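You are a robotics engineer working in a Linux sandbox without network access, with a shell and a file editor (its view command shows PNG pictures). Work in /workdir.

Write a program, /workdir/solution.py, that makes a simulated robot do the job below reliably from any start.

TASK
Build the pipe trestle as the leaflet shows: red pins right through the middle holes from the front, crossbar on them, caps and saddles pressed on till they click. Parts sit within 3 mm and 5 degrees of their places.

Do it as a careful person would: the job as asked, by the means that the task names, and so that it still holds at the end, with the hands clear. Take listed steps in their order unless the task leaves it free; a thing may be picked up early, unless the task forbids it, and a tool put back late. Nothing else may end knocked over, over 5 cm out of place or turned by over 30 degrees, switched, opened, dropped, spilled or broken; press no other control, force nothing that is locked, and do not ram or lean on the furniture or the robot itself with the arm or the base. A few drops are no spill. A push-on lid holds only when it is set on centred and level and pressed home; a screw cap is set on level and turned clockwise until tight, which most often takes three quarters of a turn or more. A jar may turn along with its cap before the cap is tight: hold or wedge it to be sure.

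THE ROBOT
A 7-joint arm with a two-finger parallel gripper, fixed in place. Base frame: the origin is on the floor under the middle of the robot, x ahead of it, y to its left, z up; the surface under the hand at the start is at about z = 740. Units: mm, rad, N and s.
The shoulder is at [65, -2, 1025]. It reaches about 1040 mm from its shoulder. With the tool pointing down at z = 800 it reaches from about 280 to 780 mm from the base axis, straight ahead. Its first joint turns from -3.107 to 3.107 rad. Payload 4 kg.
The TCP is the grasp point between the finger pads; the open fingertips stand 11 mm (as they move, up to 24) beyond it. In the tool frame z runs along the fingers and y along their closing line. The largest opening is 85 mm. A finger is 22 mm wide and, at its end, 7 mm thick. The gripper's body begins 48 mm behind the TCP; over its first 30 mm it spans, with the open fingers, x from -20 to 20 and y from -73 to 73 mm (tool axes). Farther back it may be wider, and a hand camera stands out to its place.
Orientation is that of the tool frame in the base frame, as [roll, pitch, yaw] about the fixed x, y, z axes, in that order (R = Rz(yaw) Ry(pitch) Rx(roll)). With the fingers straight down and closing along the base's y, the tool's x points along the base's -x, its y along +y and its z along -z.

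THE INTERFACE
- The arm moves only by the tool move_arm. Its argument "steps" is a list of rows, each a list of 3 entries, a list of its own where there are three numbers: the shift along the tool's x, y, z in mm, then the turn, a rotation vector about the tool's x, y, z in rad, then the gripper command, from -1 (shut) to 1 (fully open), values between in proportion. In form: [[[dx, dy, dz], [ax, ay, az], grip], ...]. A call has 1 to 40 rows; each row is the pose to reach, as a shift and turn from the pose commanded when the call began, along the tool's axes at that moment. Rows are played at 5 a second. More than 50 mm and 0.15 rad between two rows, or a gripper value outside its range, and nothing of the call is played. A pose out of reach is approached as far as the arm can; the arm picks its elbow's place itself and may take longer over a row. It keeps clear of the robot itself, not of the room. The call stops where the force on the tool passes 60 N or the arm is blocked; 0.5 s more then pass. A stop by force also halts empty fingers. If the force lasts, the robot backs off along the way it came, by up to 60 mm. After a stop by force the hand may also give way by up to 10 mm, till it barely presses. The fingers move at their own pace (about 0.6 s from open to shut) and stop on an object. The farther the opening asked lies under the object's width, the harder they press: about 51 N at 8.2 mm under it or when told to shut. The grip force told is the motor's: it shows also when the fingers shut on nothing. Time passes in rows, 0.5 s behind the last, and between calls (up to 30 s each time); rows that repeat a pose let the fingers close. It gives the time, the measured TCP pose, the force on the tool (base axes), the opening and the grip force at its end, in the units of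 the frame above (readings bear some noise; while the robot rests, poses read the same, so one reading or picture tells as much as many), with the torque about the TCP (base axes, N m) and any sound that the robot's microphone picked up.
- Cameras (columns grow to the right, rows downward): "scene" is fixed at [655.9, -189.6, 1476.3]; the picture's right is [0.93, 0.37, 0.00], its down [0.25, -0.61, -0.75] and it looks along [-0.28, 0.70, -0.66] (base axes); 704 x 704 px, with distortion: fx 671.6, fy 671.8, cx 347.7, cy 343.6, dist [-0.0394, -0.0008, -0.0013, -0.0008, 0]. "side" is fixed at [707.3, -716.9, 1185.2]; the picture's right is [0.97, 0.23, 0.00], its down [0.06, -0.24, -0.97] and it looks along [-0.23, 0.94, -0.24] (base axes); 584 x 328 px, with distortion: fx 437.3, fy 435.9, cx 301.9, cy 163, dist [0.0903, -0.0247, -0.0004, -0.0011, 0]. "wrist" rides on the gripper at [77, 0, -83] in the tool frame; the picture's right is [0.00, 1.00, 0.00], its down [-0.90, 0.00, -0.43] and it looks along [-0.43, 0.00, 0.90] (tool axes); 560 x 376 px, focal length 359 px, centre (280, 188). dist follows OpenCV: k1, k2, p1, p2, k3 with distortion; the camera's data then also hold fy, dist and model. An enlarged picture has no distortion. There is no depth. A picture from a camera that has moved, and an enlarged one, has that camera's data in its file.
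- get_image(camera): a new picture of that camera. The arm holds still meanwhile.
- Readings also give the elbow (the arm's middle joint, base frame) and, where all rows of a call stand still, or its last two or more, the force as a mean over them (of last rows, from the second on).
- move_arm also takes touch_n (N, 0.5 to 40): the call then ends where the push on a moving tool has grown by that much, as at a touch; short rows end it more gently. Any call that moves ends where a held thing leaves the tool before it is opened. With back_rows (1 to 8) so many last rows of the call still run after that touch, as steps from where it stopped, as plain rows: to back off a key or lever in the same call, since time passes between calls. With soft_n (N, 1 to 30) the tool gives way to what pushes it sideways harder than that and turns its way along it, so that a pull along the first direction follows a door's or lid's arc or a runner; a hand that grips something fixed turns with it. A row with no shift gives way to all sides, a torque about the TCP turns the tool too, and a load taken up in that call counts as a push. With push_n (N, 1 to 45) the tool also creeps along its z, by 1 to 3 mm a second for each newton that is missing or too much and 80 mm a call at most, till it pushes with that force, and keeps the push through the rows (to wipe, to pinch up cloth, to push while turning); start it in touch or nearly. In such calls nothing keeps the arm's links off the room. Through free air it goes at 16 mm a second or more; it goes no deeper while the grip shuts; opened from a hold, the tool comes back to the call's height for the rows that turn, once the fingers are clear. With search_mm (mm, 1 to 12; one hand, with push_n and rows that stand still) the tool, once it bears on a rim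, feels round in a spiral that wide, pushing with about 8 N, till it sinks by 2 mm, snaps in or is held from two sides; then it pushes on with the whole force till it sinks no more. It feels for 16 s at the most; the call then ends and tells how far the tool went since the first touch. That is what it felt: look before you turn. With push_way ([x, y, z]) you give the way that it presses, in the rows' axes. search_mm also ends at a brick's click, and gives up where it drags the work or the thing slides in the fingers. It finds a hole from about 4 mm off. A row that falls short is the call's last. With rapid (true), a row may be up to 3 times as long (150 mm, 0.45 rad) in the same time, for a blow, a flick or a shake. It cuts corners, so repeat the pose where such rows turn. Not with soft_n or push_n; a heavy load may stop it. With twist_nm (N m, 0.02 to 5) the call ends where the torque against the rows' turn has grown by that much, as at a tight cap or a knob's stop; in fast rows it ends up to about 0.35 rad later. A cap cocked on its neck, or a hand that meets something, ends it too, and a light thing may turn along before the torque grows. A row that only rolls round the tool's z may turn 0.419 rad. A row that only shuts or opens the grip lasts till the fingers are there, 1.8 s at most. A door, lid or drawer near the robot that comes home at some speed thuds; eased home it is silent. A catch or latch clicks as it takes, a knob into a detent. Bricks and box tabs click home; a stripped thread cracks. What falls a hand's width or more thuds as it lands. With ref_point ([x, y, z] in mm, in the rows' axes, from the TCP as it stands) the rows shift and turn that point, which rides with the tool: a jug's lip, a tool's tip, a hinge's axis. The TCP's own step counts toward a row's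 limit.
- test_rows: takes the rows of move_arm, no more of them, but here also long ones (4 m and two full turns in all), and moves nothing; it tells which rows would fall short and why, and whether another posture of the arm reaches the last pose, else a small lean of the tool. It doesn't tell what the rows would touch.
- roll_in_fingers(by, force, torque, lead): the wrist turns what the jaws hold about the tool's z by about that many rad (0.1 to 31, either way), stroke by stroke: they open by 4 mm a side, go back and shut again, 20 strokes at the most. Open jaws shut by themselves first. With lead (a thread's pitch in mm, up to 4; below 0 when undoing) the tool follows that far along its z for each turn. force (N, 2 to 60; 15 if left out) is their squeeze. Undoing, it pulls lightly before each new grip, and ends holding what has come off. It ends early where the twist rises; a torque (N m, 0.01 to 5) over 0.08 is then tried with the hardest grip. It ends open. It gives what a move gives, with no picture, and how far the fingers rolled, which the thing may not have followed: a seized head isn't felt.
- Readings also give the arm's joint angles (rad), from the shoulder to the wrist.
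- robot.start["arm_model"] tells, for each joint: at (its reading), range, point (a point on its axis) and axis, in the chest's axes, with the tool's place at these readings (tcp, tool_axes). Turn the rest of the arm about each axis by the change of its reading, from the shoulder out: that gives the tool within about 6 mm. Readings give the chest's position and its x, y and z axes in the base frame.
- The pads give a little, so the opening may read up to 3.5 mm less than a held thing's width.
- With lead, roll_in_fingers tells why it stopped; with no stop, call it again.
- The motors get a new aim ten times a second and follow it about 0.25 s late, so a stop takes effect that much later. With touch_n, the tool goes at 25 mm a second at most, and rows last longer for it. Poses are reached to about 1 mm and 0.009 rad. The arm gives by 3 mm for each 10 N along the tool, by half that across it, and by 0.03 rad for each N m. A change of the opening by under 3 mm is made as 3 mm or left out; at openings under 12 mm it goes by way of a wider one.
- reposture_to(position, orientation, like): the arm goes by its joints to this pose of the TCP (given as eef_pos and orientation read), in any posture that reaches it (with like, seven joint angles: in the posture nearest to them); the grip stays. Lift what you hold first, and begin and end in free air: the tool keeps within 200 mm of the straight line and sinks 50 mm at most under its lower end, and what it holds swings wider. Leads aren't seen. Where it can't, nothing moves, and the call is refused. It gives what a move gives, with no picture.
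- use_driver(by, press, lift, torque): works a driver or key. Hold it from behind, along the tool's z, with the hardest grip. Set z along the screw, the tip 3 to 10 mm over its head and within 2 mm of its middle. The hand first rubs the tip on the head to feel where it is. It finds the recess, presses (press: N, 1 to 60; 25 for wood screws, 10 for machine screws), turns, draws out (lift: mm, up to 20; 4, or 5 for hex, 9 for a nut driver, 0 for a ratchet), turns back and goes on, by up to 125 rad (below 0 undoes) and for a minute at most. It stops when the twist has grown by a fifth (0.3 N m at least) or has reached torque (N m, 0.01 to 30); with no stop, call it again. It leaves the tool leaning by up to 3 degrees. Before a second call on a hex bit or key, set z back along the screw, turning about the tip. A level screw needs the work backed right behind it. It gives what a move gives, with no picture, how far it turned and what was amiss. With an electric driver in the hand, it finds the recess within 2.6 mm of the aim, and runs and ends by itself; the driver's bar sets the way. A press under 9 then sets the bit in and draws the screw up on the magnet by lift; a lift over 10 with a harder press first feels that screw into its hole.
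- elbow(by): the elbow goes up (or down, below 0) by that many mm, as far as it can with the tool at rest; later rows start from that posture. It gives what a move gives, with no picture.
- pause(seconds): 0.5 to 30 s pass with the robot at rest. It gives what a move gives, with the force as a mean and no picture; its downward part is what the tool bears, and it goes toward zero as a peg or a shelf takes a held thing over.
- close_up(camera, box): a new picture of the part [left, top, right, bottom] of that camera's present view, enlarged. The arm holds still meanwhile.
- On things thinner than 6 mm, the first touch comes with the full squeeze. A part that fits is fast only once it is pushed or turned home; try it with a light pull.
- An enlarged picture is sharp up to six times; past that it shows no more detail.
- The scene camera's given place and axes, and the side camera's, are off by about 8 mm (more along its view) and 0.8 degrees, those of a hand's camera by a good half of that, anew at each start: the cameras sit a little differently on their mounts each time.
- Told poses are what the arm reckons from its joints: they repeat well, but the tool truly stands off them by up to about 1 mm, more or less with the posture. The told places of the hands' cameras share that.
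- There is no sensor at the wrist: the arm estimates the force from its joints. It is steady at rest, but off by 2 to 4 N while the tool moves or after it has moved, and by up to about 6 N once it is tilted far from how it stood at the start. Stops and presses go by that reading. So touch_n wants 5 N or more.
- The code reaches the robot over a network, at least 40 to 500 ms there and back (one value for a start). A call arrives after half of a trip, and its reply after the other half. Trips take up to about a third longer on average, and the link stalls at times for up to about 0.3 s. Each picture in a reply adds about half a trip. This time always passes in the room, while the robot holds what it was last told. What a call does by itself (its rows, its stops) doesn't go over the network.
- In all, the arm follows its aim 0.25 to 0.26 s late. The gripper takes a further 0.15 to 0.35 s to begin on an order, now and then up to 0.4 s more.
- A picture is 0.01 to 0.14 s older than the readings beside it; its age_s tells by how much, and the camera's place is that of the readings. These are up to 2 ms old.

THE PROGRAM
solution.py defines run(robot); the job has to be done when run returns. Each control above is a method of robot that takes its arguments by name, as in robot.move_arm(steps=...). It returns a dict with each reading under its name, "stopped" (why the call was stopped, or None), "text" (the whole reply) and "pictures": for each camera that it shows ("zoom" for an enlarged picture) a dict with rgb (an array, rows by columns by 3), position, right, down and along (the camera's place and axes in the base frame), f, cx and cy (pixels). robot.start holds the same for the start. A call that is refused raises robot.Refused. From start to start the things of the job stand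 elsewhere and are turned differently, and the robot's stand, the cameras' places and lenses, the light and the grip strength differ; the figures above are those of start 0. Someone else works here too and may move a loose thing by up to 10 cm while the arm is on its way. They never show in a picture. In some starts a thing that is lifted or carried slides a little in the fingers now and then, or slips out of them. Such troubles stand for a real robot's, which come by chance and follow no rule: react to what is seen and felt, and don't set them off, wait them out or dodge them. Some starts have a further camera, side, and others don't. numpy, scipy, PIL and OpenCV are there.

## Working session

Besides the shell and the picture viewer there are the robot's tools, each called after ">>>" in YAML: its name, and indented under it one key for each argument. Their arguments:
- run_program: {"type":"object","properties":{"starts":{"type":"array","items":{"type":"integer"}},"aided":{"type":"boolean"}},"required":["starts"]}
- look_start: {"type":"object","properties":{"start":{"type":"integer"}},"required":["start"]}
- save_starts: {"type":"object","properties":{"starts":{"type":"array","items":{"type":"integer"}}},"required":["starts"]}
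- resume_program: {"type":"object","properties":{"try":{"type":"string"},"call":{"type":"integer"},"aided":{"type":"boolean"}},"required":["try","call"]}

Start 0 reads:
time_s: 0.0
eef_pos: [205.1, 411.5, 1015.1]
orientation: [3.142, 0.0, -3.14]
contact_force: [0.0, 0.0, 0.0]
moment: [0.0, 0.0, 0.0]
gripper_width: 85.1
finger_force: 0.0
joint angles: [1.173, 0.335, -0.077, 1.553, 0.028, 1.253, 1.887]
elbow: [118.1, 125.1, 1422.1]
chest position: [-0.0, -0.1, 1025.0]
chest axes: [[1.0, 0.0, 0.0], [0.0, 1.0, 0.0], [0.0, 0.0, 1.0]]
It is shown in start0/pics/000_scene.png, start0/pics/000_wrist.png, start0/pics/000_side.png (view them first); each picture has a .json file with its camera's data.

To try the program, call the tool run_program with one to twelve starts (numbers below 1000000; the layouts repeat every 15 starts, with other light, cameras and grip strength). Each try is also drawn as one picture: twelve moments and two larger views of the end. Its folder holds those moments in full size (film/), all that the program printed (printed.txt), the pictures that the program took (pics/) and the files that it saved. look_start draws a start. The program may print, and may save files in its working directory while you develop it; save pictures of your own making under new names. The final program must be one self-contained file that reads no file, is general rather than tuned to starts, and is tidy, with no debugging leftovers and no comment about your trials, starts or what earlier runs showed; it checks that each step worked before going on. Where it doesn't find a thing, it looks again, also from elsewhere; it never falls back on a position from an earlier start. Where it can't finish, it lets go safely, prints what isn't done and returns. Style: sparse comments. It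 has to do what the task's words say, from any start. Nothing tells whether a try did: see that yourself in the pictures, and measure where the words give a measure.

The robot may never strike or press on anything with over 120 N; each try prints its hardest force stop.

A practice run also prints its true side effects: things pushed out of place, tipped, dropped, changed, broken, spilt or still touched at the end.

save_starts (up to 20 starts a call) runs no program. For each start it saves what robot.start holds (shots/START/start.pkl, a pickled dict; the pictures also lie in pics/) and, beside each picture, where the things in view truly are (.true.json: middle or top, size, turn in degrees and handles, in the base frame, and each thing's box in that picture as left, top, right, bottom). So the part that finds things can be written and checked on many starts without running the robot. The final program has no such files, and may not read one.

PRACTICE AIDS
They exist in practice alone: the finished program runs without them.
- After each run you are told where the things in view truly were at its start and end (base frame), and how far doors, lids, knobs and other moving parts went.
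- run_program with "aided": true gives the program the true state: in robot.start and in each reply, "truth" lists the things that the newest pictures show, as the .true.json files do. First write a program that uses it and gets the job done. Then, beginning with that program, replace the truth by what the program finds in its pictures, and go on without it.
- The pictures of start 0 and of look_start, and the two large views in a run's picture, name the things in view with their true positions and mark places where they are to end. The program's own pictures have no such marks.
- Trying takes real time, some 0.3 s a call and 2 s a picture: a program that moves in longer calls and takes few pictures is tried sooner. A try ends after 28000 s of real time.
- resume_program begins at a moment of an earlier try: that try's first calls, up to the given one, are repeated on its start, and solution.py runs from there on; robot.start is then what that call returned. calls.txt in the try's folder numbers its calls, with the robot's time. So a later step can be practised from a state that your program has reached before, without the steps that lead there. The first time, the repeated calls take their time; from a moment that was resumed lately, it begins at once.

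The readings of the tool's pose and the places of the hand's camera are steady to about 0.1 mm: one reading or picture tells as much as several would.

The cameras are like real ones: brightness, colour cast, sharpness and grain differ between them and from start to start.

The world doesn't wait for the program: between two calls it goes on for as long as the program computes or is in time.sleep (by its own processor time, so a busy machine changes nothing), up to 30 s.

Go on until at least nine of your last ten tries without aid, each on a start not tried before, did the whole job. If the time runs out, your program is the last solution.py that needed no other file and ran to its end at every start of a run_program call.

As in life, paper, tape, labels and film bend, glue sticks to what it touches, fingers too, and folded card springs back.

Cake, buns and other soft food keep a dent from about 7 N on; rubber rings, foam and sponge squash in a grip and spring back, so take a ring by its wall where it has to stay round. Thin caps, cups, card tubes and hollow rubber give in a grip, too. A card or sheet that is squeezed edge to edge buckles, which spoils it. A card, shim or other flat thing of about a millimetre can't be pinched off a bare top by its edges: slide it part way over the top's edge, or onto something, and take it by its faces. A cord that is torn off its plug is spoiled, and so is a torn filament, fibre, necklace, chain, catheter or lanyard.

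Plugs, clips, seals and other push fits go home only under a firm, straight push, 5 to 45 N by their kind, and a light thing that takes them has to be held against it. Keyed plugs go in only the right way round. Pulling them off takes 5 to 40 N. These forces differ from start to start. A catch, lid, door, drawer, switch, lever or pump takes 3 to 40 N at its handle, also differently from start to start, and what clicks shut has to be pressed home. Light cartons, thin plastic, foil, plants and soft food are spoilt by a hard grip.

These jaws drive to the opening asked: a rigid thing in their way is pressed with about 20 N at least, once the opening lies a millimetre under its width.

```bash
cd /workdir; ls -laR . | head -60; cat start0/pics/*.json; nproc; free -g; python3 -c "import cv2, scipy, numpy; print(cv2.__version__, scipy.__version__, numpy.__version__)"
```

```text
.:
total 16
drwxr-xr-x  4 agent agent 4096 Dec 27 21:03 .
drwxr-xr-x 22 root  root  4096 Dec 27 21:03 ..
drwxr-xr-x  2 agent agent 4096 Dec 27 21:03 pics
drwxr-xr-x  3 agent agent 4096 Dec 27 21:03 start0

./pics:
total 8
drwxr-xr-x 2 agent agent 4096 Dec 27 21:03 .
drwxr-xr-x 4 agent agent 4096 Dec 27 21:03 ..

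./start0:
total 12
drwxr-xr-x 3 agent agent 4096 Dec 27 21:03 .
drwxr-xr-x 4 agent agent 4096 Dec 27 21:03 ..
drwxr-xr-x 2 agent agent 4096 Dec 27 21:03 pics

./start0/pics:
total 1316
drwxr-xr-x 2 agent agent   4096 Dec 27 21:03 .
drwxr-xr-x 3 agent agent   4096 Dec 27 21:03 ..
-rw-r--r-- 1 agent agent    277 Jan  1  1970 000_scene.json
-rw-r--r-- 1 agent agent 777411 Jan  1  1970 000_scene.png
-rw-r--r-- 1 agent agent    274 Jan  1  1970 000_side.json
-rw-r--r-- 1 agent agent 306825 Jan  1  1970 000_side.png
-rw-r--r-- 1 agent agent    193 Jan  1  1970 000_wrist.json
-rw-r--r-- 1 agent agent 239627 Jan  1  1970 000_wrist.png
{"position": [655.9, -189.6, 1476.3], "right": [0.9271, 0.3748, 0.0], "down": [0.2464, -0.6094, -0.7536], "along": [-0.2825, 0.6987, -0.6573], "f": 671.6, "cx": 347.7, "cy": 343.6, "fy": 671.8, "dist": [-0.0394, -0.0008, -0.0013, -0.0008, 0], "model": "radial", "age_s": 0.125}{"position": [707.3, -716.9, 1185.2], "right": [0.9724, 0.2333, 0.0], "down": [0.0567, -0.2362, -0.97], "along": [-0.2263, 0.9433, -0.2429], "f": 437.3, "cx": 301.9, "cy": 163.0, "fy": 435.9, "dist": [0.0903, -0.0247, -0.0004, -0.0011, 0], "model": "radial", "age_s": 0.067}{"position": [127.2, 413.4, 1099.0], "right": [-0.0027, 1.0, 0.0008], "down": [0.9027, 0.0021, 0.4302], "along": [0.4303, 0.0018, -0.9027], "f": 359.4, "cx": 280.0, "cy": 188.0, "age_s": 0.035}2
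               total        used        free      shared  buff/cache   available
Mem:               3           0           3           0           0           3
Swap:              0           0           0
4.12.0 1.16.1 2.3.5
```

View /workdir/start0/pics/000_scene.png

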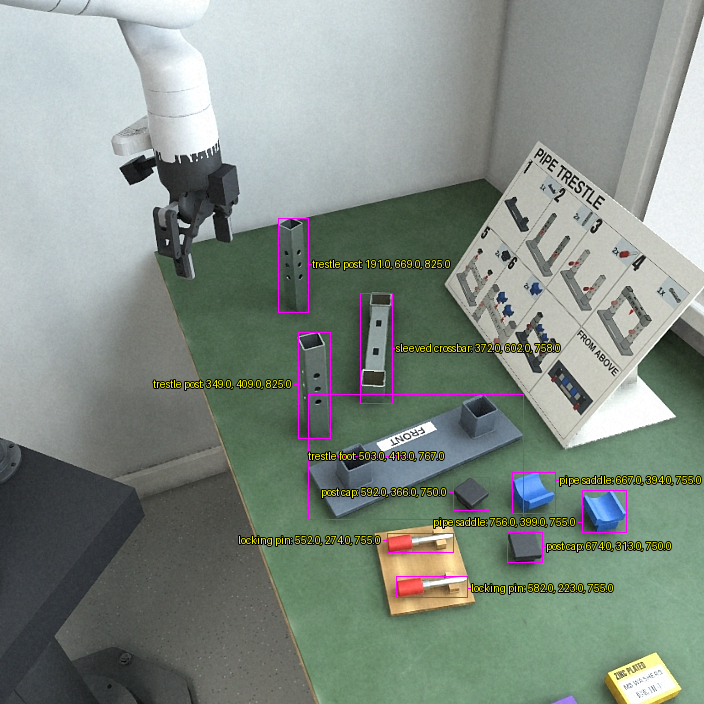

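View /workdir/start0/pics/000_wrist.png

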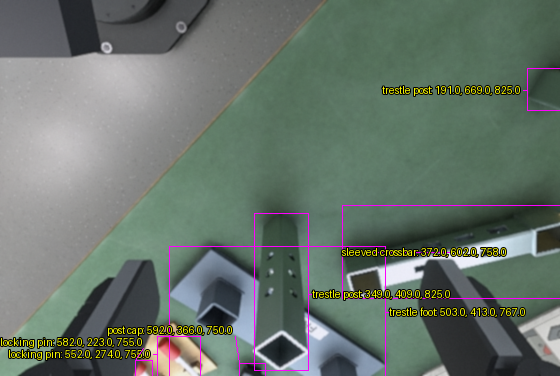

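View /workdir/start0/pics/000_side.png

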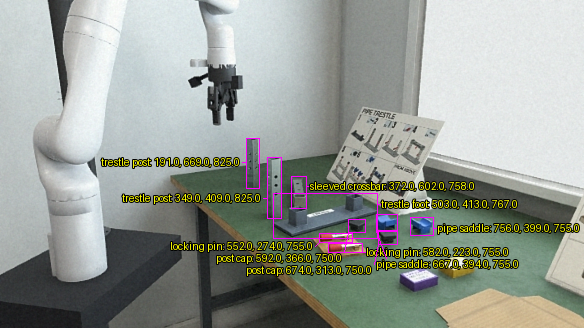

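>>> save_starts:
  starts: [0,1,2,3,4,5,6,7,8,9,10,11,12,13,14]

```text
shots/0: start.pkl, pics/000_scene.true.json, pics/000_wrist.true.json, pics/000_side.true.json
shots/1: start.pkl, pics/000_scene.true.json, pics/000_wrist.true.json, pics/000_side.true.json
shots/2: start.pkl, pics/000_scene.true.json, pics/000_wrist.true.json, pics/000_side.true.json
shots/3: start.pkl, pics/000_scene.true.json, pics/000_wrist.true.json, pics/000_side.true.json
shots/4: start.pkl, pics/000_scene.true.json, pics/000_wrist.true.json, pics/000_side.true.json
shots/5: start.pkl, pics/000_scene.true.json, pics/000_wrist.true.json, pics/000_side.true.json
shots/6: start.pkl, pics/000_scene.true.json, pics/000_wrist.true.json, pics/000_side.true.json
shots/7: start.pkl, pics/000_scene.true.json, pics/000_wrist.true.json, pics/000_side.true.json
shots/8: start.pkl, pics/000_scene.true.json, pics/000_wrist.true.json, pics/000_side.true.json
shots/9: start.pkl, pics/000_scene.true.json, pics/000_wrist.true.json, pics/000_side.true.json
shots/10: start.pkl, pics/000_scene.true.json, pics/000_wrist.true.json, pics/000_side.true.json
shots/11: start.pkl, pics/000_scene.true.json, pics/000_wrist.true.json, pics/000_side.true.json
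shots/12: start.pkl, pics/000_scene.true.json, pics/000_wrist.true.json, pics/000_side.true.json
shots/13: start.pkl, pics/000_scene.true.json, pics/000_wrist.true.json, pics/000_side.true.json
shots/14: start.pkl, pics/000_scene.true.json, pics/000_wrist.true.json, pics/000_side.true.json
```

```bash
cd /workdir; ls -R shots | head -40; cat shots/0/pics/*scene*.true.json
```

```text
shots:
0
1
10
11
12
13
14
2
3
4
5
6
7
8
9

shots/0:
pics
start.pkl

shots/0/pics:
000_scene.json
000_scene.png
000_scene.true.json
000_side.json
000_side.png
000_side.true.json
000_wrist.json
000_wrist.png
000_wrist.true.json

shots/1:
pics
start.pkl

shots/1/pics:
000_scene.json
000_scene.png
000_scene.true.json
{"time_s": 0.0, "things": [{"name": "trestle foot", "centre": [503.0, 413.0, 767.0], "size": [300.0, 90.0, 54.0], "yaw": -131.0, "tilt": 0, "foot_top_z": [740.0, 794.0], "box": [308, 394, 523, 519]}, {"name": "sleeved crossbar", "centre": [372.0, 602.0, 758.0], "size": [237.0, 37.0, 36.0], "yaw": -73.0, "tilt": 0, "foot_top_z": [740.0, 776.0], "box": [360, 293, 392, 403]}, {"name": "trestle post", "centre": [349.0, 409.0, 825.0], "size": [30.0, 30.0, 170.0], "yaw": -137.0, "tilt": 0, "foot_top_z": [740.0, 910.0], "box": [298, 332, 330, 438]}, {"name": "locking pin", "centre": [552.0, 274.0, 755.0], "size": [18.0, 83.0, 18.0], "yaw": -59.0, "tilt": 0, "foot_top_z": [746.0, 764.0], "box": [387, 533, 453, 552]}, {"name": "trestle post", "centre": [191.0, 669.0, 825.0], "size": [30.0, 30.0, 170.0], "yaw": -108.0, "tilt": 0, "foot_top_z": [740.0, 910.0], "box": [278, 218, 308, 312]}, {"name": "locking pin", "centre": [582.0, 223.0, 755.0], "size": [18.0, 83.0, 18.0], "yaw": -59.0, "tilt": 0, "foot_top_z": [746.0, 764.0], "box": [396, 576, 467, 597]}, {"name": "post cap", "centre": [592.0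, 366.0, 750.0], "size": [34.0, 34.0, 21.0], "yaw": -29.0, "tilt": 0, "foot_top_z": [740.0, 761.0], "box": [453, 477, 489, 510]}, {"name": "pipe saddle", "centre": [667.0, 394.0, 755.0], "size": [40.0, 37.0, 31.0], "yaw": -46.0, "tilt": 0, "foot_top_z": [740.0, 771.0], "box": [512, 472, 555, 513]}, {"name": "post cap", "centre": [674.0, 313.0, 750.0], "size": [34.0, 34.0, 21.0], "yaw": 116.0, "tilt": 0, "foot_top_z": [740.0, 761.0], "box": [507, 532, 542, 562]}, {"name": "pipe saddle", "centre": [756.0, 399.0, 755.0], "size": [40.0, 37.0, 31.0], "yaw": -146.0, "tilt": 0, "foot_top_z": [740.0, 771.0], "box": [582, 490, 626, 532]}]}
```

```bash
cd /workdir; cat > /tmp/a.py <<'E'
import pickle, json, numpy as np, cv2
for s in range(15):
    st=pickle.load(open(f'shots/{s}/start.pkl','rb'))
    if s==0:
        for k,v in st.items():
            if k!='pictures': print(k, v)
        print({c:{k:(v if k!='rgb' else v.shape) for k,v in p.items()} for c,p in st['pictures'].items()})
    print('== start',s, st['eef_pos'], st['orientation'], {c:(p['rgb'].shape[:2],round(p['f']),np.round(p['position']).tolist()) for c,p in st['pictures'].items()})
    t=json.load(open(f'shots/{s}/pics/000_scene.true.json'))
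    for th in t['things']:
        print('   ',th['name'],th['centre'],th['size'],th['yaw'],th['tilt'], 'r=%.0f'%np.hypot(*th['centre'][:2]), {k:v for k,v in th.items() if k not in('name','centre','size','yaw','tilt','box','foot_top_z')})
ims=[cv2.resize(cv2.imread(f'shots/{s}/pics/000_scene.png'),(640,640)) for s in range(15)]
ims.append(ims[0]*0)
for k in range(4):
    cv2.imwrite(f'/tmp/m{k}.png',np.vstack([np.hstack(ims[4*k:4*k+2]),np.hstack(ims[4*k+2:4*k+4])]))
E
python3 /tmp/a.py
```

```text
stopped None
text time_s: 0.0
eef_pos: [205.1, 411.5, 1015.1]
orientation: [3.142, 0.0, -3.14]
contact_force: [0.0, 0.0, 0.0]
moment: [0.0, 0.0, 0.0]
gripper_width: 85.1
finger_force: 0.0
joint angles: [1.173, 0.335, -0.077, 1.553, 0.028, 1.253, 1.887]
elbow: [118.1, 125.1, 1422.1]
chest position: [-0.0, -0.1, 1025.0]
chest axes: [[1.0, 0.0, 0.0], [0.0, 1.0, 0.0], [0.0, 0.0, 1.0]]
time_s 0.0
eef_pos [205.1, 411.5, 1015.1]
orientation [3.142, 0.0, -3.14]
contact_force [0.0, 0.0, 0.0]
moment [0.0, 0.0, 0.0]
gripper_width 85.1
finger_force 0.0
joint angles [1.173, 0.335, -0.077, 1.553, 0.028, 1.253, 1.887]
elbow [118.1, 125.1, 1422.1]
chest position [-0.0, -0.1, 1025.0]
chest axes [[1.0, 0.0, 0.0], [0.0, 1.0, 0.0], [0.0, 0.0, 1.0]]
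arm_model {'at': [1.17356, 0.33563, -0.07767, 1.55264, 0.02723, 1.25367, 1.8874], 'range': [[-3.05433, 3.05433], [-2.19911, 2.19911], [-3.05433, 3.05433], [0.03491, 2.53073], [-3.05433, 3.05433], [-2.04204, 2.04204], [-3.05433, 3.05433]], 'point': [[60.0, 0.0, -128.4], [65.0, -2.1, 0.0], [97.6, 59.4, 198.6], [118.4, 125.3, 397.4], [173.8, 315.6, 332.7], [204.9, 411.4, 299.8], [204.8, 411.5, 132.3]], 'axis': [[0.0, 0.0, 1.0], [-0.9222, 0.3868, 0.0], [-0.1274, -0.3038, -0.9442], [-0.9477, 0.3182, 0.0255], [-0.2949, -0.9034, 0.3112], [-0.9507, 0.3102, -0.0003], [-0.0005, -0.0007, 1.0]], 'slides': [False, False, False, False, False, False, False], 'tcp': [204.9, 411.6, -9.7], 'tool_axes': [[-1.0, -0.0011, -0.0005], [-0.0011, 1.0, 0.0007], [0.0005, 0.0007, -1.0]]}
{'scene': {'position': array([ 655.9, -189.6, 1476.3]), 'right': array([0.9271, 0.3748, 0.    ]), 'down': array([ 0.2464, -0.6094, -0.7536]), 'along': array([-0.2825,  0.6987, -0.6573]), 'f': 671.6, 'cx': 347.7, 'cy': 343.6, 'fy': 671.8, 'dist': array([-0.0394, -0.0008, -0.0013, -0.0008,  0.    ]), 'model': 'radial', 'age_s': 0.125, 'rgb': (704, 704, 3)}, 'wrist': {'position': array([ 127.2,  413.4, 1099. ]), 'right': array([-2.7e-03,  1.0e+00,  8.0e-04]), 'down': array([0.9027, 0.0021, 0.4302]), 'along': array([ 0.4303,  0.0018, -0.9027]), 'f': 359.4, 'cx': 280.0, 'cy': 188.0, 'age_s': 0.035, 'rgb': (376, 560, 3)}, 'side': {'position': array([ 707.3, -716.9, 1185.2]), 'right': array([0.9724, 0.2333, 0.    ]), 'down': array([ 0.0567, -0.2362, -0.97  ]), 'along': array([-0.2263,  0.9433, -0.2429]), 'f': 437.3, 'cx': 301.9, 'cy': 163.0, 'fy': 435.9, 'dist': array([ 0.0903, -0.0247, -0.0004, -0.0011,  0.    ]), 'model': 'radial', 'age_s': 0.067, 'rgb': (328, 584, 3)}}
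== start 0 [205.1, 411.5, 1015.1] [3.142, 0.0, -3.14] {'scene': ((704, 704), 672, [656.0, -190.0, 1476.0]), 'wrist': ((376, 560), 359, [127.0, 413.0, 1099.0]), 'side': ((328, 584), 437, [707.0, -717.0, 1185.0])}
    trestle foot [503.0, 413.0, 767.0] [300.0, 90.0, 54.0] -131.0 0 r=651 {}
    sleeved crossbar [372.0, 602.0, 758.0] [237.0, 37.0, 36.0] -73.0 0 r=708 {}
    trestle post [349.0, 409.0, 825.0] [30.0, 30.0, 170.0] -137.0 0 r=538 {}
    locking pin [552.0, 274.0, 755.0] [18.0, 83.0, 18.0] -59.0 0 r=616 {}
    trestle post [191.0, 669.0, 825.0] [30.0, 30.0, 170.0] -108.0 0 r=696 {}
    locking pin [582.0, 223.0, 755.0] [18.0, 83.0, 18.0] -59.0 0 r=623 {}
    post cap [592.0, 366.0, 750.0] [34.0, 34.0, 21.0] -29.0 0 r=696 {}
    pipe saddle [667.0, 394.0, 755.0] [40.0, 37.0, 31.0] -46.0 0 r=775 {}
    post cap [674.0, 313.0, 750.0] [34.0, 34.0, 21.0] 116.0 0 r=743 {}
    pipe saddle [756.0, 399.0, 755.0] [40.0, 37.0, 31.0] -146.0 0 r=855 {}
== start 1 [307.9, 341.7, 1079.7] [3.141, 0.0, 3.142] {'scene': ((704, 704), 916, [763.0, -512.0, 1544.0]), 'wrist': ((376, 560), 359, [231.0, 343.0, 1164.0]), 'side': ((328, 584), 437, [1191.0, -1383.0, 1559.0])}
    trestle foot [368.0, 491.0, 767.0] [300.0, 90.0, 54.0] 138.0 0 r=614 {}
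    sleeved crossbar [106.0, 583.0, 758.0] [237.0, 37.0, 36.0] -40.0 0 r=593 {}
    trestle post [275.0, 399.0, 825.0] [30.0, 30.0, 170.0] -101.0 0 r=485 {}
    locking pin [427.0, 222.0, 755.0] [18.0, 83.0, 18.0] -65.0 0 r=481 {}
    trestle post [269.0, 714.0, 825.0] [30.0, 30.0, 170.0] -109.0 0 r=763 {}
    locking pin [453.0, 167.0, 755.0] [18.0, 83.0, 18.0] -65.0 0 r=483 {}
    post cap [549.0, 282.0, 750.0] [34.0, 34.0, 21.0] -109.0 0 r=617 {}
    pipe saddle [592.0, 421.0, 755.0] [40.0, 37.0, 31.0] -64.0 0 r=726 {}
    post cap [577.0, 216.0, 750.0] [34.0, 34.0, 21.0] -47.0 0 r=616 {}
    pipe saddle [685.0, 434.0, 755.0] [40.0, 37.0, 31.0] -74.0 0 r=811 {}
    pin rest [437.0, 193.0, 748.0] [110.0, 100.0, 17.0] -65.0 0 r=478 {}
== start 2 [503.9, 157.5, 996.1] [3.142, 0.004, -3.14] {'scene': ((704, 704), 595, [944.0, -196.0, 1413.0]), 'wrist': ((376, 560), 359, [426.0, 156.0, 1080.0]), 'side': ((328, 584), 437, [1047.0, -725.0, 1110.0])}
    trestle foot [509.0, 475.0, 767.0] [300.0, 90.0, 54.0] 133.0 0 r=696 {}
    sleeved crossbar [214.0, 430.0, 758.0] [237.0, 37.0, 36.0] -53.0 0 r=480 {}
    trestle post [345.0, 511.0, 825.0] [30.0, 30.0, 170.0] -67.0 0 r=617 {}
    locking pin [565.0, 180.0, 755.0] [18.0, 83.0, 18.0] 161.0 0 r=593 {}
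    trestle post [388.0, 241.0, 825.0] [30.0, 30.0, 170.0] 133.0 0 r=457 {}
    locking pin [624.0, 152.0, 755.0] [18.0, 83.0, 18.0] -47.0 0 r=642 {}
    post cap [692.0, 208.0, 750.0] [34.0, 34.0, 21.0] -52.0 0 r=723 {}
    pipe saddle [712.0, 345.0, 755.0] [40.0, 37.0, 31.0] -33.0 0 r=791 {}
    post cap [711.0, 123.0, 750.0] [34.0, 34.0, 21.0] -10.0 0 r=722 {}
    pipe saddle [784.0, 283.0, 755.0] [40.0, 37.0, 31.0] -64.0 0 r=834 {}
    pin rest [601.0, 172.0, 748.0] [110.0, 100.0, 17.0] -47.0 0 r=625 {}
== start 3 [439.1, 248.4, 1057.2] [-3.14, -0.001, -3.14] {'scene': ((704, 704), 694, [219.0, -443.0, 1630.0]), 'wrist': ((376, 560), 359, [364.0, 247.0, 1141.0]), 'side': ((328, 584), 437, [-246.0, -924.0, 1229.0])}
    trestle foot [552.0, 112.0, 767.0] [300.0, 90.0, 54.0] -114.0 0 r=563 {}
    sleeved crossbar [375.0, 335.0, 758.0] [237.0, 37.0, 36.0] -80.0 0 r=503 {}
    trestle post [374.0, -17.0, 825.0] [30.0, 30.0, 170.0] -109.0 0 r=374 {}
    locking pin [404.0, -174.0, 755.0] [18.0, 83.0, 18.0] -100.0 0 r=440 {}
    trestle post [575.0, 333.0, 825.0] [30.0, 30.0, 170.0] 66.0 0 r=664 {}
    locking pin [393.0, -233.0, 755.0] [18.0, 83.0, 18.0] -100.0 0 r=457 {}
    post cap [548.0, -172.0, 750.0] [34.0, 34.0, 21.0] -78.0 0 r=574 {}
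    pipe saddle [649.0, -168.0, 755.0] [40.0, 37.0, 31.0] 179.0 0 r=670 {}
    post cap [605.0, -249.0, 750.0] [34.0, 34.0, 21.0] -72.0 0 r=654 {}
    pipe saddle [689.0, -230.0, 755.0] [40.0, 37.0, 31.0] -86.0 0 r=726 {}
== start 4 [235.2, 350.2, 1087.5] [-3.14, 0.0, 3.141] {'scene': ((704, 704), 916, [477.0, -582.0, 1881.0]), 'wrist': ((376, 560), 359, [160.0, 350.0, 1171.0]), 'side': ((328, 584), 437, [592.0, -591.0, 1241.0])}
    trestle foot [451.0, 326.0, 767.0] [300.0, 90.0, 54.0] 136.0 0 r=556 {}
    sleeved crossbar [227.0, 370.0, 758.0] [237.0, 37.0, 36.0] 127.0 0 r=434 {}
    trestle post [217.0, 266.0, 825.0] [30.0, 30.0, 170.0] -104.0 0 r=343 {}
    locking pin [545.0, 99.0, 755.0] [18.0, 83.0, 18.0] -72.0 0 r=554 {}
    trestle post [283.0, 506.0, 825.0] [30.0, 30.0, 170.0] 162.0 0 r=580 {}
    locking pin [564.0, 42.0, 755.0] [18.0, 83.0, 18.0] -72.0 0 r=566 {}
    post cap [648.0, 170.0, 750.0] [34.0, 34.0, 21.0] 177.0 0 r=670 {}
    pipe saddle [687.0, 231.0, 755.0] [40.0, 37.0, 31.0] 55.0 0 r=725 {}
    post cap [743.0, 181.0, 750.0] [34.0, 34.0, 21.0] -73.0 0 r=765 {}
    pipe saddle [782.0, 281.0, 755.0] [40.0, 37.0, 31.0] -10.0 0 r=831 {}
== start 5 [259.6, 379.3, 1052.6] [3.141, 0.0, 3.141] {'scene': ((704, 704), 604, [613.0, -169.0, 1562.0]), 'wrist': ((376, 560), 359, [183.0, 377.0, 1137.0]), 'side': ((328, 584), 437, [1064.0, -527.0, 1404.0])}
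    trestle foot [516.0, 384.0, 767.0] [300.0, 90.0, 54.0] -109.0 0 r=643 {}
    sleeved crossbar [256.0, 499.0, 758.0] [237.0, 37.0, 36.0] 180.0 0 r=561 {}
    trestle post [308.0, 658.0, 825.0] [30.0, 30.0, 170.0] -166.0 0 r=727 {}
    locking pin [571.0, 146.0, 755.0] [18.0, 83.0, 18.0] -42.0 0 r=589 {}
    trestle post [192.0, 682.0, 825.0] [30.0, 30.0, 170.0] 22.0 0 r=709 {}
    locking pin [615.0, 105.0, 755.0] [18.0, 83.0, 18.0] -42.0 0 r=624 {}
    post cap [680.0, 286.0, 750.0] [34.0, 34.0, 21.0] 119.0 0 r=738 {}
    pipe saddle [720.0, 345.0, 755.0] [40.0, 37.0, 31.0] -37.0 0 r=798 {}
    post cap [642.0, 242.0, 750.0] [34.0, 34.0, 21.0] -67.0 0 r=686 {}
    pipe saddle [803.0, 308.0, 755.0] [40.0, 37.0, 31.0] -68.0 0 r=860 {}
== start 6 [99.8, 448.7, 999.3] [-3.142, 0.0, 3.14] {'scene': ((704, 704), 866, [819.0, -624.0, 1527.0]), 'wrist': ((376, 560), 359, [24.0, 450.0, 1083.0]), 'side': ((328, 584), 437, [394.0, -1185.0, 1467.0])}
    trestle foot [391.0, 511.0, 767.0] [300.0, 90.0, 54.0] 131.0 0 r=643 {}
    sleeved crossbar [285.0, 441.0, 758.0] [237.0, 37.0, 36.0] 128.0 0 r=525 {}
    trestle post [599.0, 448.0, 825.0] [30.0, 30.0, 170.0] -4.0 0 r=748 {}
    locking pin [524.0, 213.0, 755.0] [18.0, 83.0, 18.0] -21.0 0 r=566 {}
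    trestle post [255.0, 373.0, 825.0] [30.0, 30.0, 170.0] -114.0 0 r=452 {}
    locking pin [580.0, 192.0, 755.0] [18.0, 83.0, 18.0] -21.0 0 r=611 {}
    post cap [617.0, 290.0, 750.0] [34.0, 34.0, 21.0] -35.0 0 r=682 {}
    pipe saddle [511.0, 345.0, 755.0] [40.0, 37.0, 31.0] -129.0 0 r=617 {}
    post cap [731.0, 280.0, 750.0] [34.0, 34.0, 21.0] -48.0 0 r=783 {}
    pipe saddle [690.0, 362.0, 755.0] [40.0, 37.0, 31.0] -70.0 0 r=779 {}
== start 7 [373.8, 380.9, 988.9] [3.14, 0.0, 3.141] {'scene': ((704, 704), 728, [174.0, -554.0, 1583.0]), 'wrist': ((376, 560), 359, [295.0, 380.0, 1072.0]), 'side': ((328, 584), 437, [-168.0, -1055.0, 1208.0])}
    trestle foot [548.0, 97.0, 767.0] [300.0, 90.0, 54.0] 67.0 0 r=557 {}
    sleeved crossbar [400.0, 275.0, 758.0] [237.0, 37.0, 36.0] -86.0 0 r=485 {}
    trestle post [363.0, 107.0, 825.0] [30.0, 30.0, 170.0] -19.0 0 r=378 {}
    locking pin [402.0, -196.0, 755.0] [18.0, 83.0, 18.0] -90.0 0 r=447 {}
    trestle post [504.0, 296.0, 825.0] [30.0, 30.0, 170.0] 148.0 0 r=584 {}
    locking pin [402.0, -256.0, 755.0] [18.0, 83.0, 18.0] -90.0 0 r=477 {}
    post cap [489.0, -240.0, 750.0] [34.0, 34.0, 21.0] -118.0 0 r=545 {}
    pipe saddle [594.0, -191.0, 755.0] [40.0, 37.0, 31.0] -77.0 0 r=624 {}
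    post cap [471.0, -336.0, 750.0] [34.0, 34.0, 21.0] -98.0 0 r=579 {}
    pipe saddle [633.0, -321.0, 755.0] [40.0, 37.0, 31.0] -97.0 0 r=710 {}
== start 8 [425.5, 175.8, 1059.6] [3.14, 0.002, 3.14] {'scene': ((704, 704), 846, [1140.0, 41.0, 1880.0]), 'wrist': ((376, 560), 359, [347.0, 175.0, 1143.0]), 'side': ((328, 584), 437, [159.0, -806.0, 1352.0])}
    trestle foot [443.0, 298.0, 767.0] [300.0, 90.0, 54.0] 6.0 0 r=534 {}
    sleeved crossbar [228.0, 413.0, 758.0] [237.0, 37.0, 36.0] -150.0 0 r=472 {}
    trestle post [357.0, 552.0, 825.0] [30.0, 30.0, 170.0] 101.0 0 r=657 {}
    locking pin [474.0, 68.0, 755.0] [18.0, 83.0, 18.0] -48.0 0 r=479 {}
    trestle post [186.0, 507.0, 825.0] [30.0, 30.0, 170.0] -174.0 0 r=540 {}
    locking pin [515.0, 23.0, 755.0] [18.0, 83.0, 18.0] -48.0 0 r=516 {}
    post cap [583.0, 152.0, 750.0] [34.0, 34.0, 21.0] 86.0 0 r=602 {}
    pipe saddle [688.0, 267.0, 755.0] [40.0, 37.0, 31.0] -46.0 0 r=738 {}
    post cap [639.0, 236.0, 750.0] [34.0, 34.0, 21.0] -19.0 0 r=681 {}
    pipe saddle [746.0, 238.0, 755.0] [40.0, 37.0, 31.0] -30.0 0 r=783 {}
    pin rest [492.0, 43.0, 748.0] [110.0, 100.0, 17.0] -48.0 0 r=494 {}
== start 9 [256.5, 381.6, 1015.3] [-3.141, 0.0, -3.141] {'scene': ((704, 704), 673, [595.0, -183.0, 1648.0]), 'wrist': ((376, 560), 359, [180.0, 383.0, 1099.0]), 'side': ((328, 584), 437, [604.0, -842.0, 1315.0])}
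    trestle foot [393.0, 294.0, 767.0] [300.0, 90.0, 54.0] 14.0 0 r=491 {}
    sleeved crossbar [175.0, 486.0, 758.0] [237.0, 37.0, 36.0] 10.0 0 r=517 {}
    trestle post [67.0, 594.0, 825.0] [30.0, 30.0, 170.0] 74.0 0 r=598 {}
    locking pin [509.0, 115.0, 755.0] [18.0, 83.0, 18.0] -54.0 0 r=522 {}
    trestle post [568.0, 408.0, 825.0] [30.0, 30.0, 170.0] 155.0 0 r=699 {}
    locking pin [545.0, 67.0, 755.0] [18.0, 83.0, 18.0] -54.0 0 r=549 {}
    post cap [592.0, 257.0, 750.0] [34.0, 34.0, 21.0] -46.0 0 r=645 {}
    pipe saddle [687.0, 323.0, 755.0] [40.0, 37.0, 31.0] -56.0 0 r=759 {}
    post cap [671.0, 227.0, 750.0] [34.0, 34.0, 21.0] -10.0 0 r=708 {}
    pipe saddle [764.0, 271.0, 755.0] [40.0, 37.0, 31.0] -32.0 0 r=811 {}
    leaflet [555.0, 614.0, 873.0] [420.0, 193.0, 265.0] -43.0 0 r=828 {}
== start 10 [409.0, 89.4, 1095.0] [3.142, -0.002, -3.141] {'scene': ((704, 704), 916, [-296.0, -940.0, 2029.0]), 'wrist': ((376, 560), 359, [331.0, 89.0, 1179.0]), 'side': ((328, 584), 437, [-115.0, -1029.0, 1335.0])}
    trestle foot [512.0, -19.0, 767.0] [300.0, 90.0, 54.0] -90.0 0 r=512 {}
    sleeved crossbar [359.0, -70.0, 758.0] [237.0, 37.0, 36.0] 118.0 0 r=366 {}
    trestle post [568.0, 202.0, 825.0] [30.0, 30.0, 170.0] -13.0 0 r=603 {}
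    locking pin [415.0, -251.0, 755.0] [18.0, 83.0, 18.0] -102.0 0 r=485 {}
    trestle post [612.0, 270.0, 825.0] [30.0, 30.0, 170.0] 151.0 0 r=669 {}
    locking pin [403.0, -309.0, 755.0] [18.0, 83.0, 18.0] -102.0 0 r=508 {}
    post cap [513.0, -293.0, 750.0] [34.0, 34.0, 21.0] 118.0 0 r=591 {}
    pipe saddle [543.0, -217.0, 755.0] [40.0, 37.0, 31.0] -66.0 0 r=585 {}
    post cap [459.0, -387.0, 750.0] [34.0, 34.0, 21.0] -104.0 0 r=600 {}
    pipe saddle [700.0, -355.0, 755.0] [40.0, 37.0, 31.0] 34.0 0 r=785 {}
== start 11 [230.1, 397.6, 1038.0] [-3.14, 0.0, 3.14] {'scene': ((704, 704), 603, [615.0, -215.0, 1610.0]), 'wrist': ((376, 560), 359, [152.0, 399.0, 1122.0]), 'side': ((328, 584), 437, [655.0, -882.0, 1141.0])}
    trestle foot [487.0, 280.0, 767.0] [300.0, 90.0, 54.0] 49.0 0 r=562 {}
    sleeved crossbar [298.0, 337.0, 758.0] [237.0, 37.0, 36.0] -114.0 0 r=450 {}
    trestle post [326.0, 583.0, 825.0] [30.0, 30.0, 170.0] -135.0 0 r=668 {}
    locking pin [501.0, 81.0, 755.0] [18.0, 83.0, 18.0] -22.0 0 r=508 {}
    trestle post [213.0, 646.0, 825.0] [30.0, 30.0, 170.0] -114.0 0 r=680 {}
    locking pin [557.0, 58.0, 755.0] [18.0, 83.0, 18.0] -22.0 0 r=560 {}
    post cap [579.0, 230.0, 750.0] [34.0, 34.0, 21.0] 26.0 0 r=623 {}
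    pipe saddle [685.0, 230.0, 755.0] [40.0, 37.0, 31.0] 36.0 0 r=723 {}
    post cap [630.0, 10.0, 750.0] [34.0, 34.0, 21.0] -71.0 0 r=630 {}
    pipe saddle [764.0, 164.0, 755.0] [40.0, 37.0, 31.0] -33.0 0 r=781 {}
== start 12 [181.9, 483.5, 987.3] [3.14, -0.002, -3.142] {'scene': ((704, 704), 874, [658.0, -439.0, 1772.0]), 'wrist': ((376, 560), 359, [107.0, 483.0, 1071.0]), 'side': ((328, 584), 437, [863.0, -691.0, 1166.0])}
    trestle foot [471.0, 344.0, 767.0] [300.0, 90.0, 54.0] 46.0 0 r=583 {}
    sleeved crossbar [241.0, 511.0, 758.0] [237.0, 37.0, 36.0] -149.0 0 r=565 {}
    trestle post [167.0, 743.0, 825.0] [30.0, 30.0, 170.0] 169.0 0 r=762 {}
    locking pin [496.0, 189.0, 755.0] [18.0, 83.0, 18.0] -52.0 0 r=531 {}
    trestle post [381.0, 611.0, 825.0] [30.0, 30.0, 170.0] -133.0 0 r=720 {}
    locking pin [533.0, 142.0, 755.0] [18.0, 83.0, 18.0] -52.0 0 r=552 {}
    post cap [586.0, 256.0, 750.0] [34.0, 34.0, 21.0] -167.0 0 r=639 {}
    pipe saddle [667.0, 352.0, 755.0] [40.0, 37.0, 31.0] -78.0 0 r=754 {}
    post cap [607.0, 120.0, 750.0] [34.0, 34.0, 21.0] -50.0 0 r=619 {}
    pipe saddle [719.0, 293.0, 755.0] [40.0, 37.0, 31.0] -30.0 0 r=776 {}
== start 13 [153.3, 344.3, 1095.0] [3.14, 0.002, -3.14] {'scene': ((704, 704), 665, [540.0, -189.0, 1603.0]), 'wrist': ((376, 560), 359, [76.0, 346.0, 1179.0]), 'side': ((328, 584), 437, [740.0, -801.0, 1148.0])}
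    trestle foot [364.0, 304.0, 767.0] [300.0, 90.0, 54.0] 131.0 0 r=474 {}
    sleeved crossbar [140.0, 507.0, 758.0] [237.0, 37.0, 36.0] -52.0 0 r=526 {}
    trestle post [303.0, 495.0, 825.0] [30.0, 30.0, 170.0] -112.0 0 r=580 {}
    locking pin [532.0, 128.0, 755.0] [18.0, 83.0, 18.0] -46.0 0 r=547 {}
    trestle post [314.0, 639.0, 825.0] [30.0, 30.0, 170.0] 123.0 0 r=712 {}
    locking pin [573.0, 84.0, 755.0] [18.0, 83.0, 18.0] -46.0 0 r=579 {}
    post cap [488.0, 314.0, 750.0] [34.0, 34.0, 21.0] -68.0 0 r=580 {}
    pipe saddle [574.0, 304.0, 755.0] [40.0, 37.0, 31.0] -44.0 0 r=650 {}
    post cap [597.0, 215.0, 750.0] [34.0, 34.0, 21.0] -66.0 0 r=635 {}
    pipe saddle [684.0, 211.0, 755.0] [40.0, 37.0, 31.0] -9.0 0 r=716 {}
== start 14 [442.3, 124.6, 1070.7] [-3.141, 0.0, -3.14] {'scene': ((704, 704), 690, [-129.0, -454.0, 1400.0]), 'wrist': ((376, 560), 359, [367.0, 125.0, 1154.0]), 'side': ((328, 584), 437, [-430.0, -1252.0, 1509.0])}
    trestle foot [482.0, -4.0, 767.0] [300.0, 90.0, 54.0] 84.0 0 r=482 {}
    sleeved crossbar [352.0, 208.0, 758.0] [237.0, 37.0, 36.0] -104.0 0 r=409 {}
    trestle post [584.0, -154.0, 825.0] [30.0, 30.0, 170.0] 88.0 0 r=604 {}
    locking pin [363.0, -282.0, 755.0] [18.0, 83.0, 18.0] -84.0 0 r=460 {}
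    trestle post [602.0, -40.0, 825.0] [30.0, 30.0, 170.0] -133.0 0 r=603 {}
    locking pin [369.0, -342.0, 755.0] [18.0, 83.0, 18.0] -84.0 0 r=503 {}
    post cap [518.0, -252.0, 750.0] [34.0, 34.0, 21.0] -102.0 0 r=576 {}
    pipe saddle [589.0, -264.0, 755.0] [40.0, 37.0, 31.0] -116.0 0 r=645 {}
    post cap [500.0, -368.0, 750.0] [34.0, 34.0, 21.0] -92.0 0 r=621 {}
    pipe saddle [676.0, -367.0, 755.0] [40.0, 37.0, 31.0] -157.0 0 r=769 {}
    leaflet [793.0, -28.0, 873.0] [420.0, 193.0, 265.0] -107.0 0 r=793 {}
```

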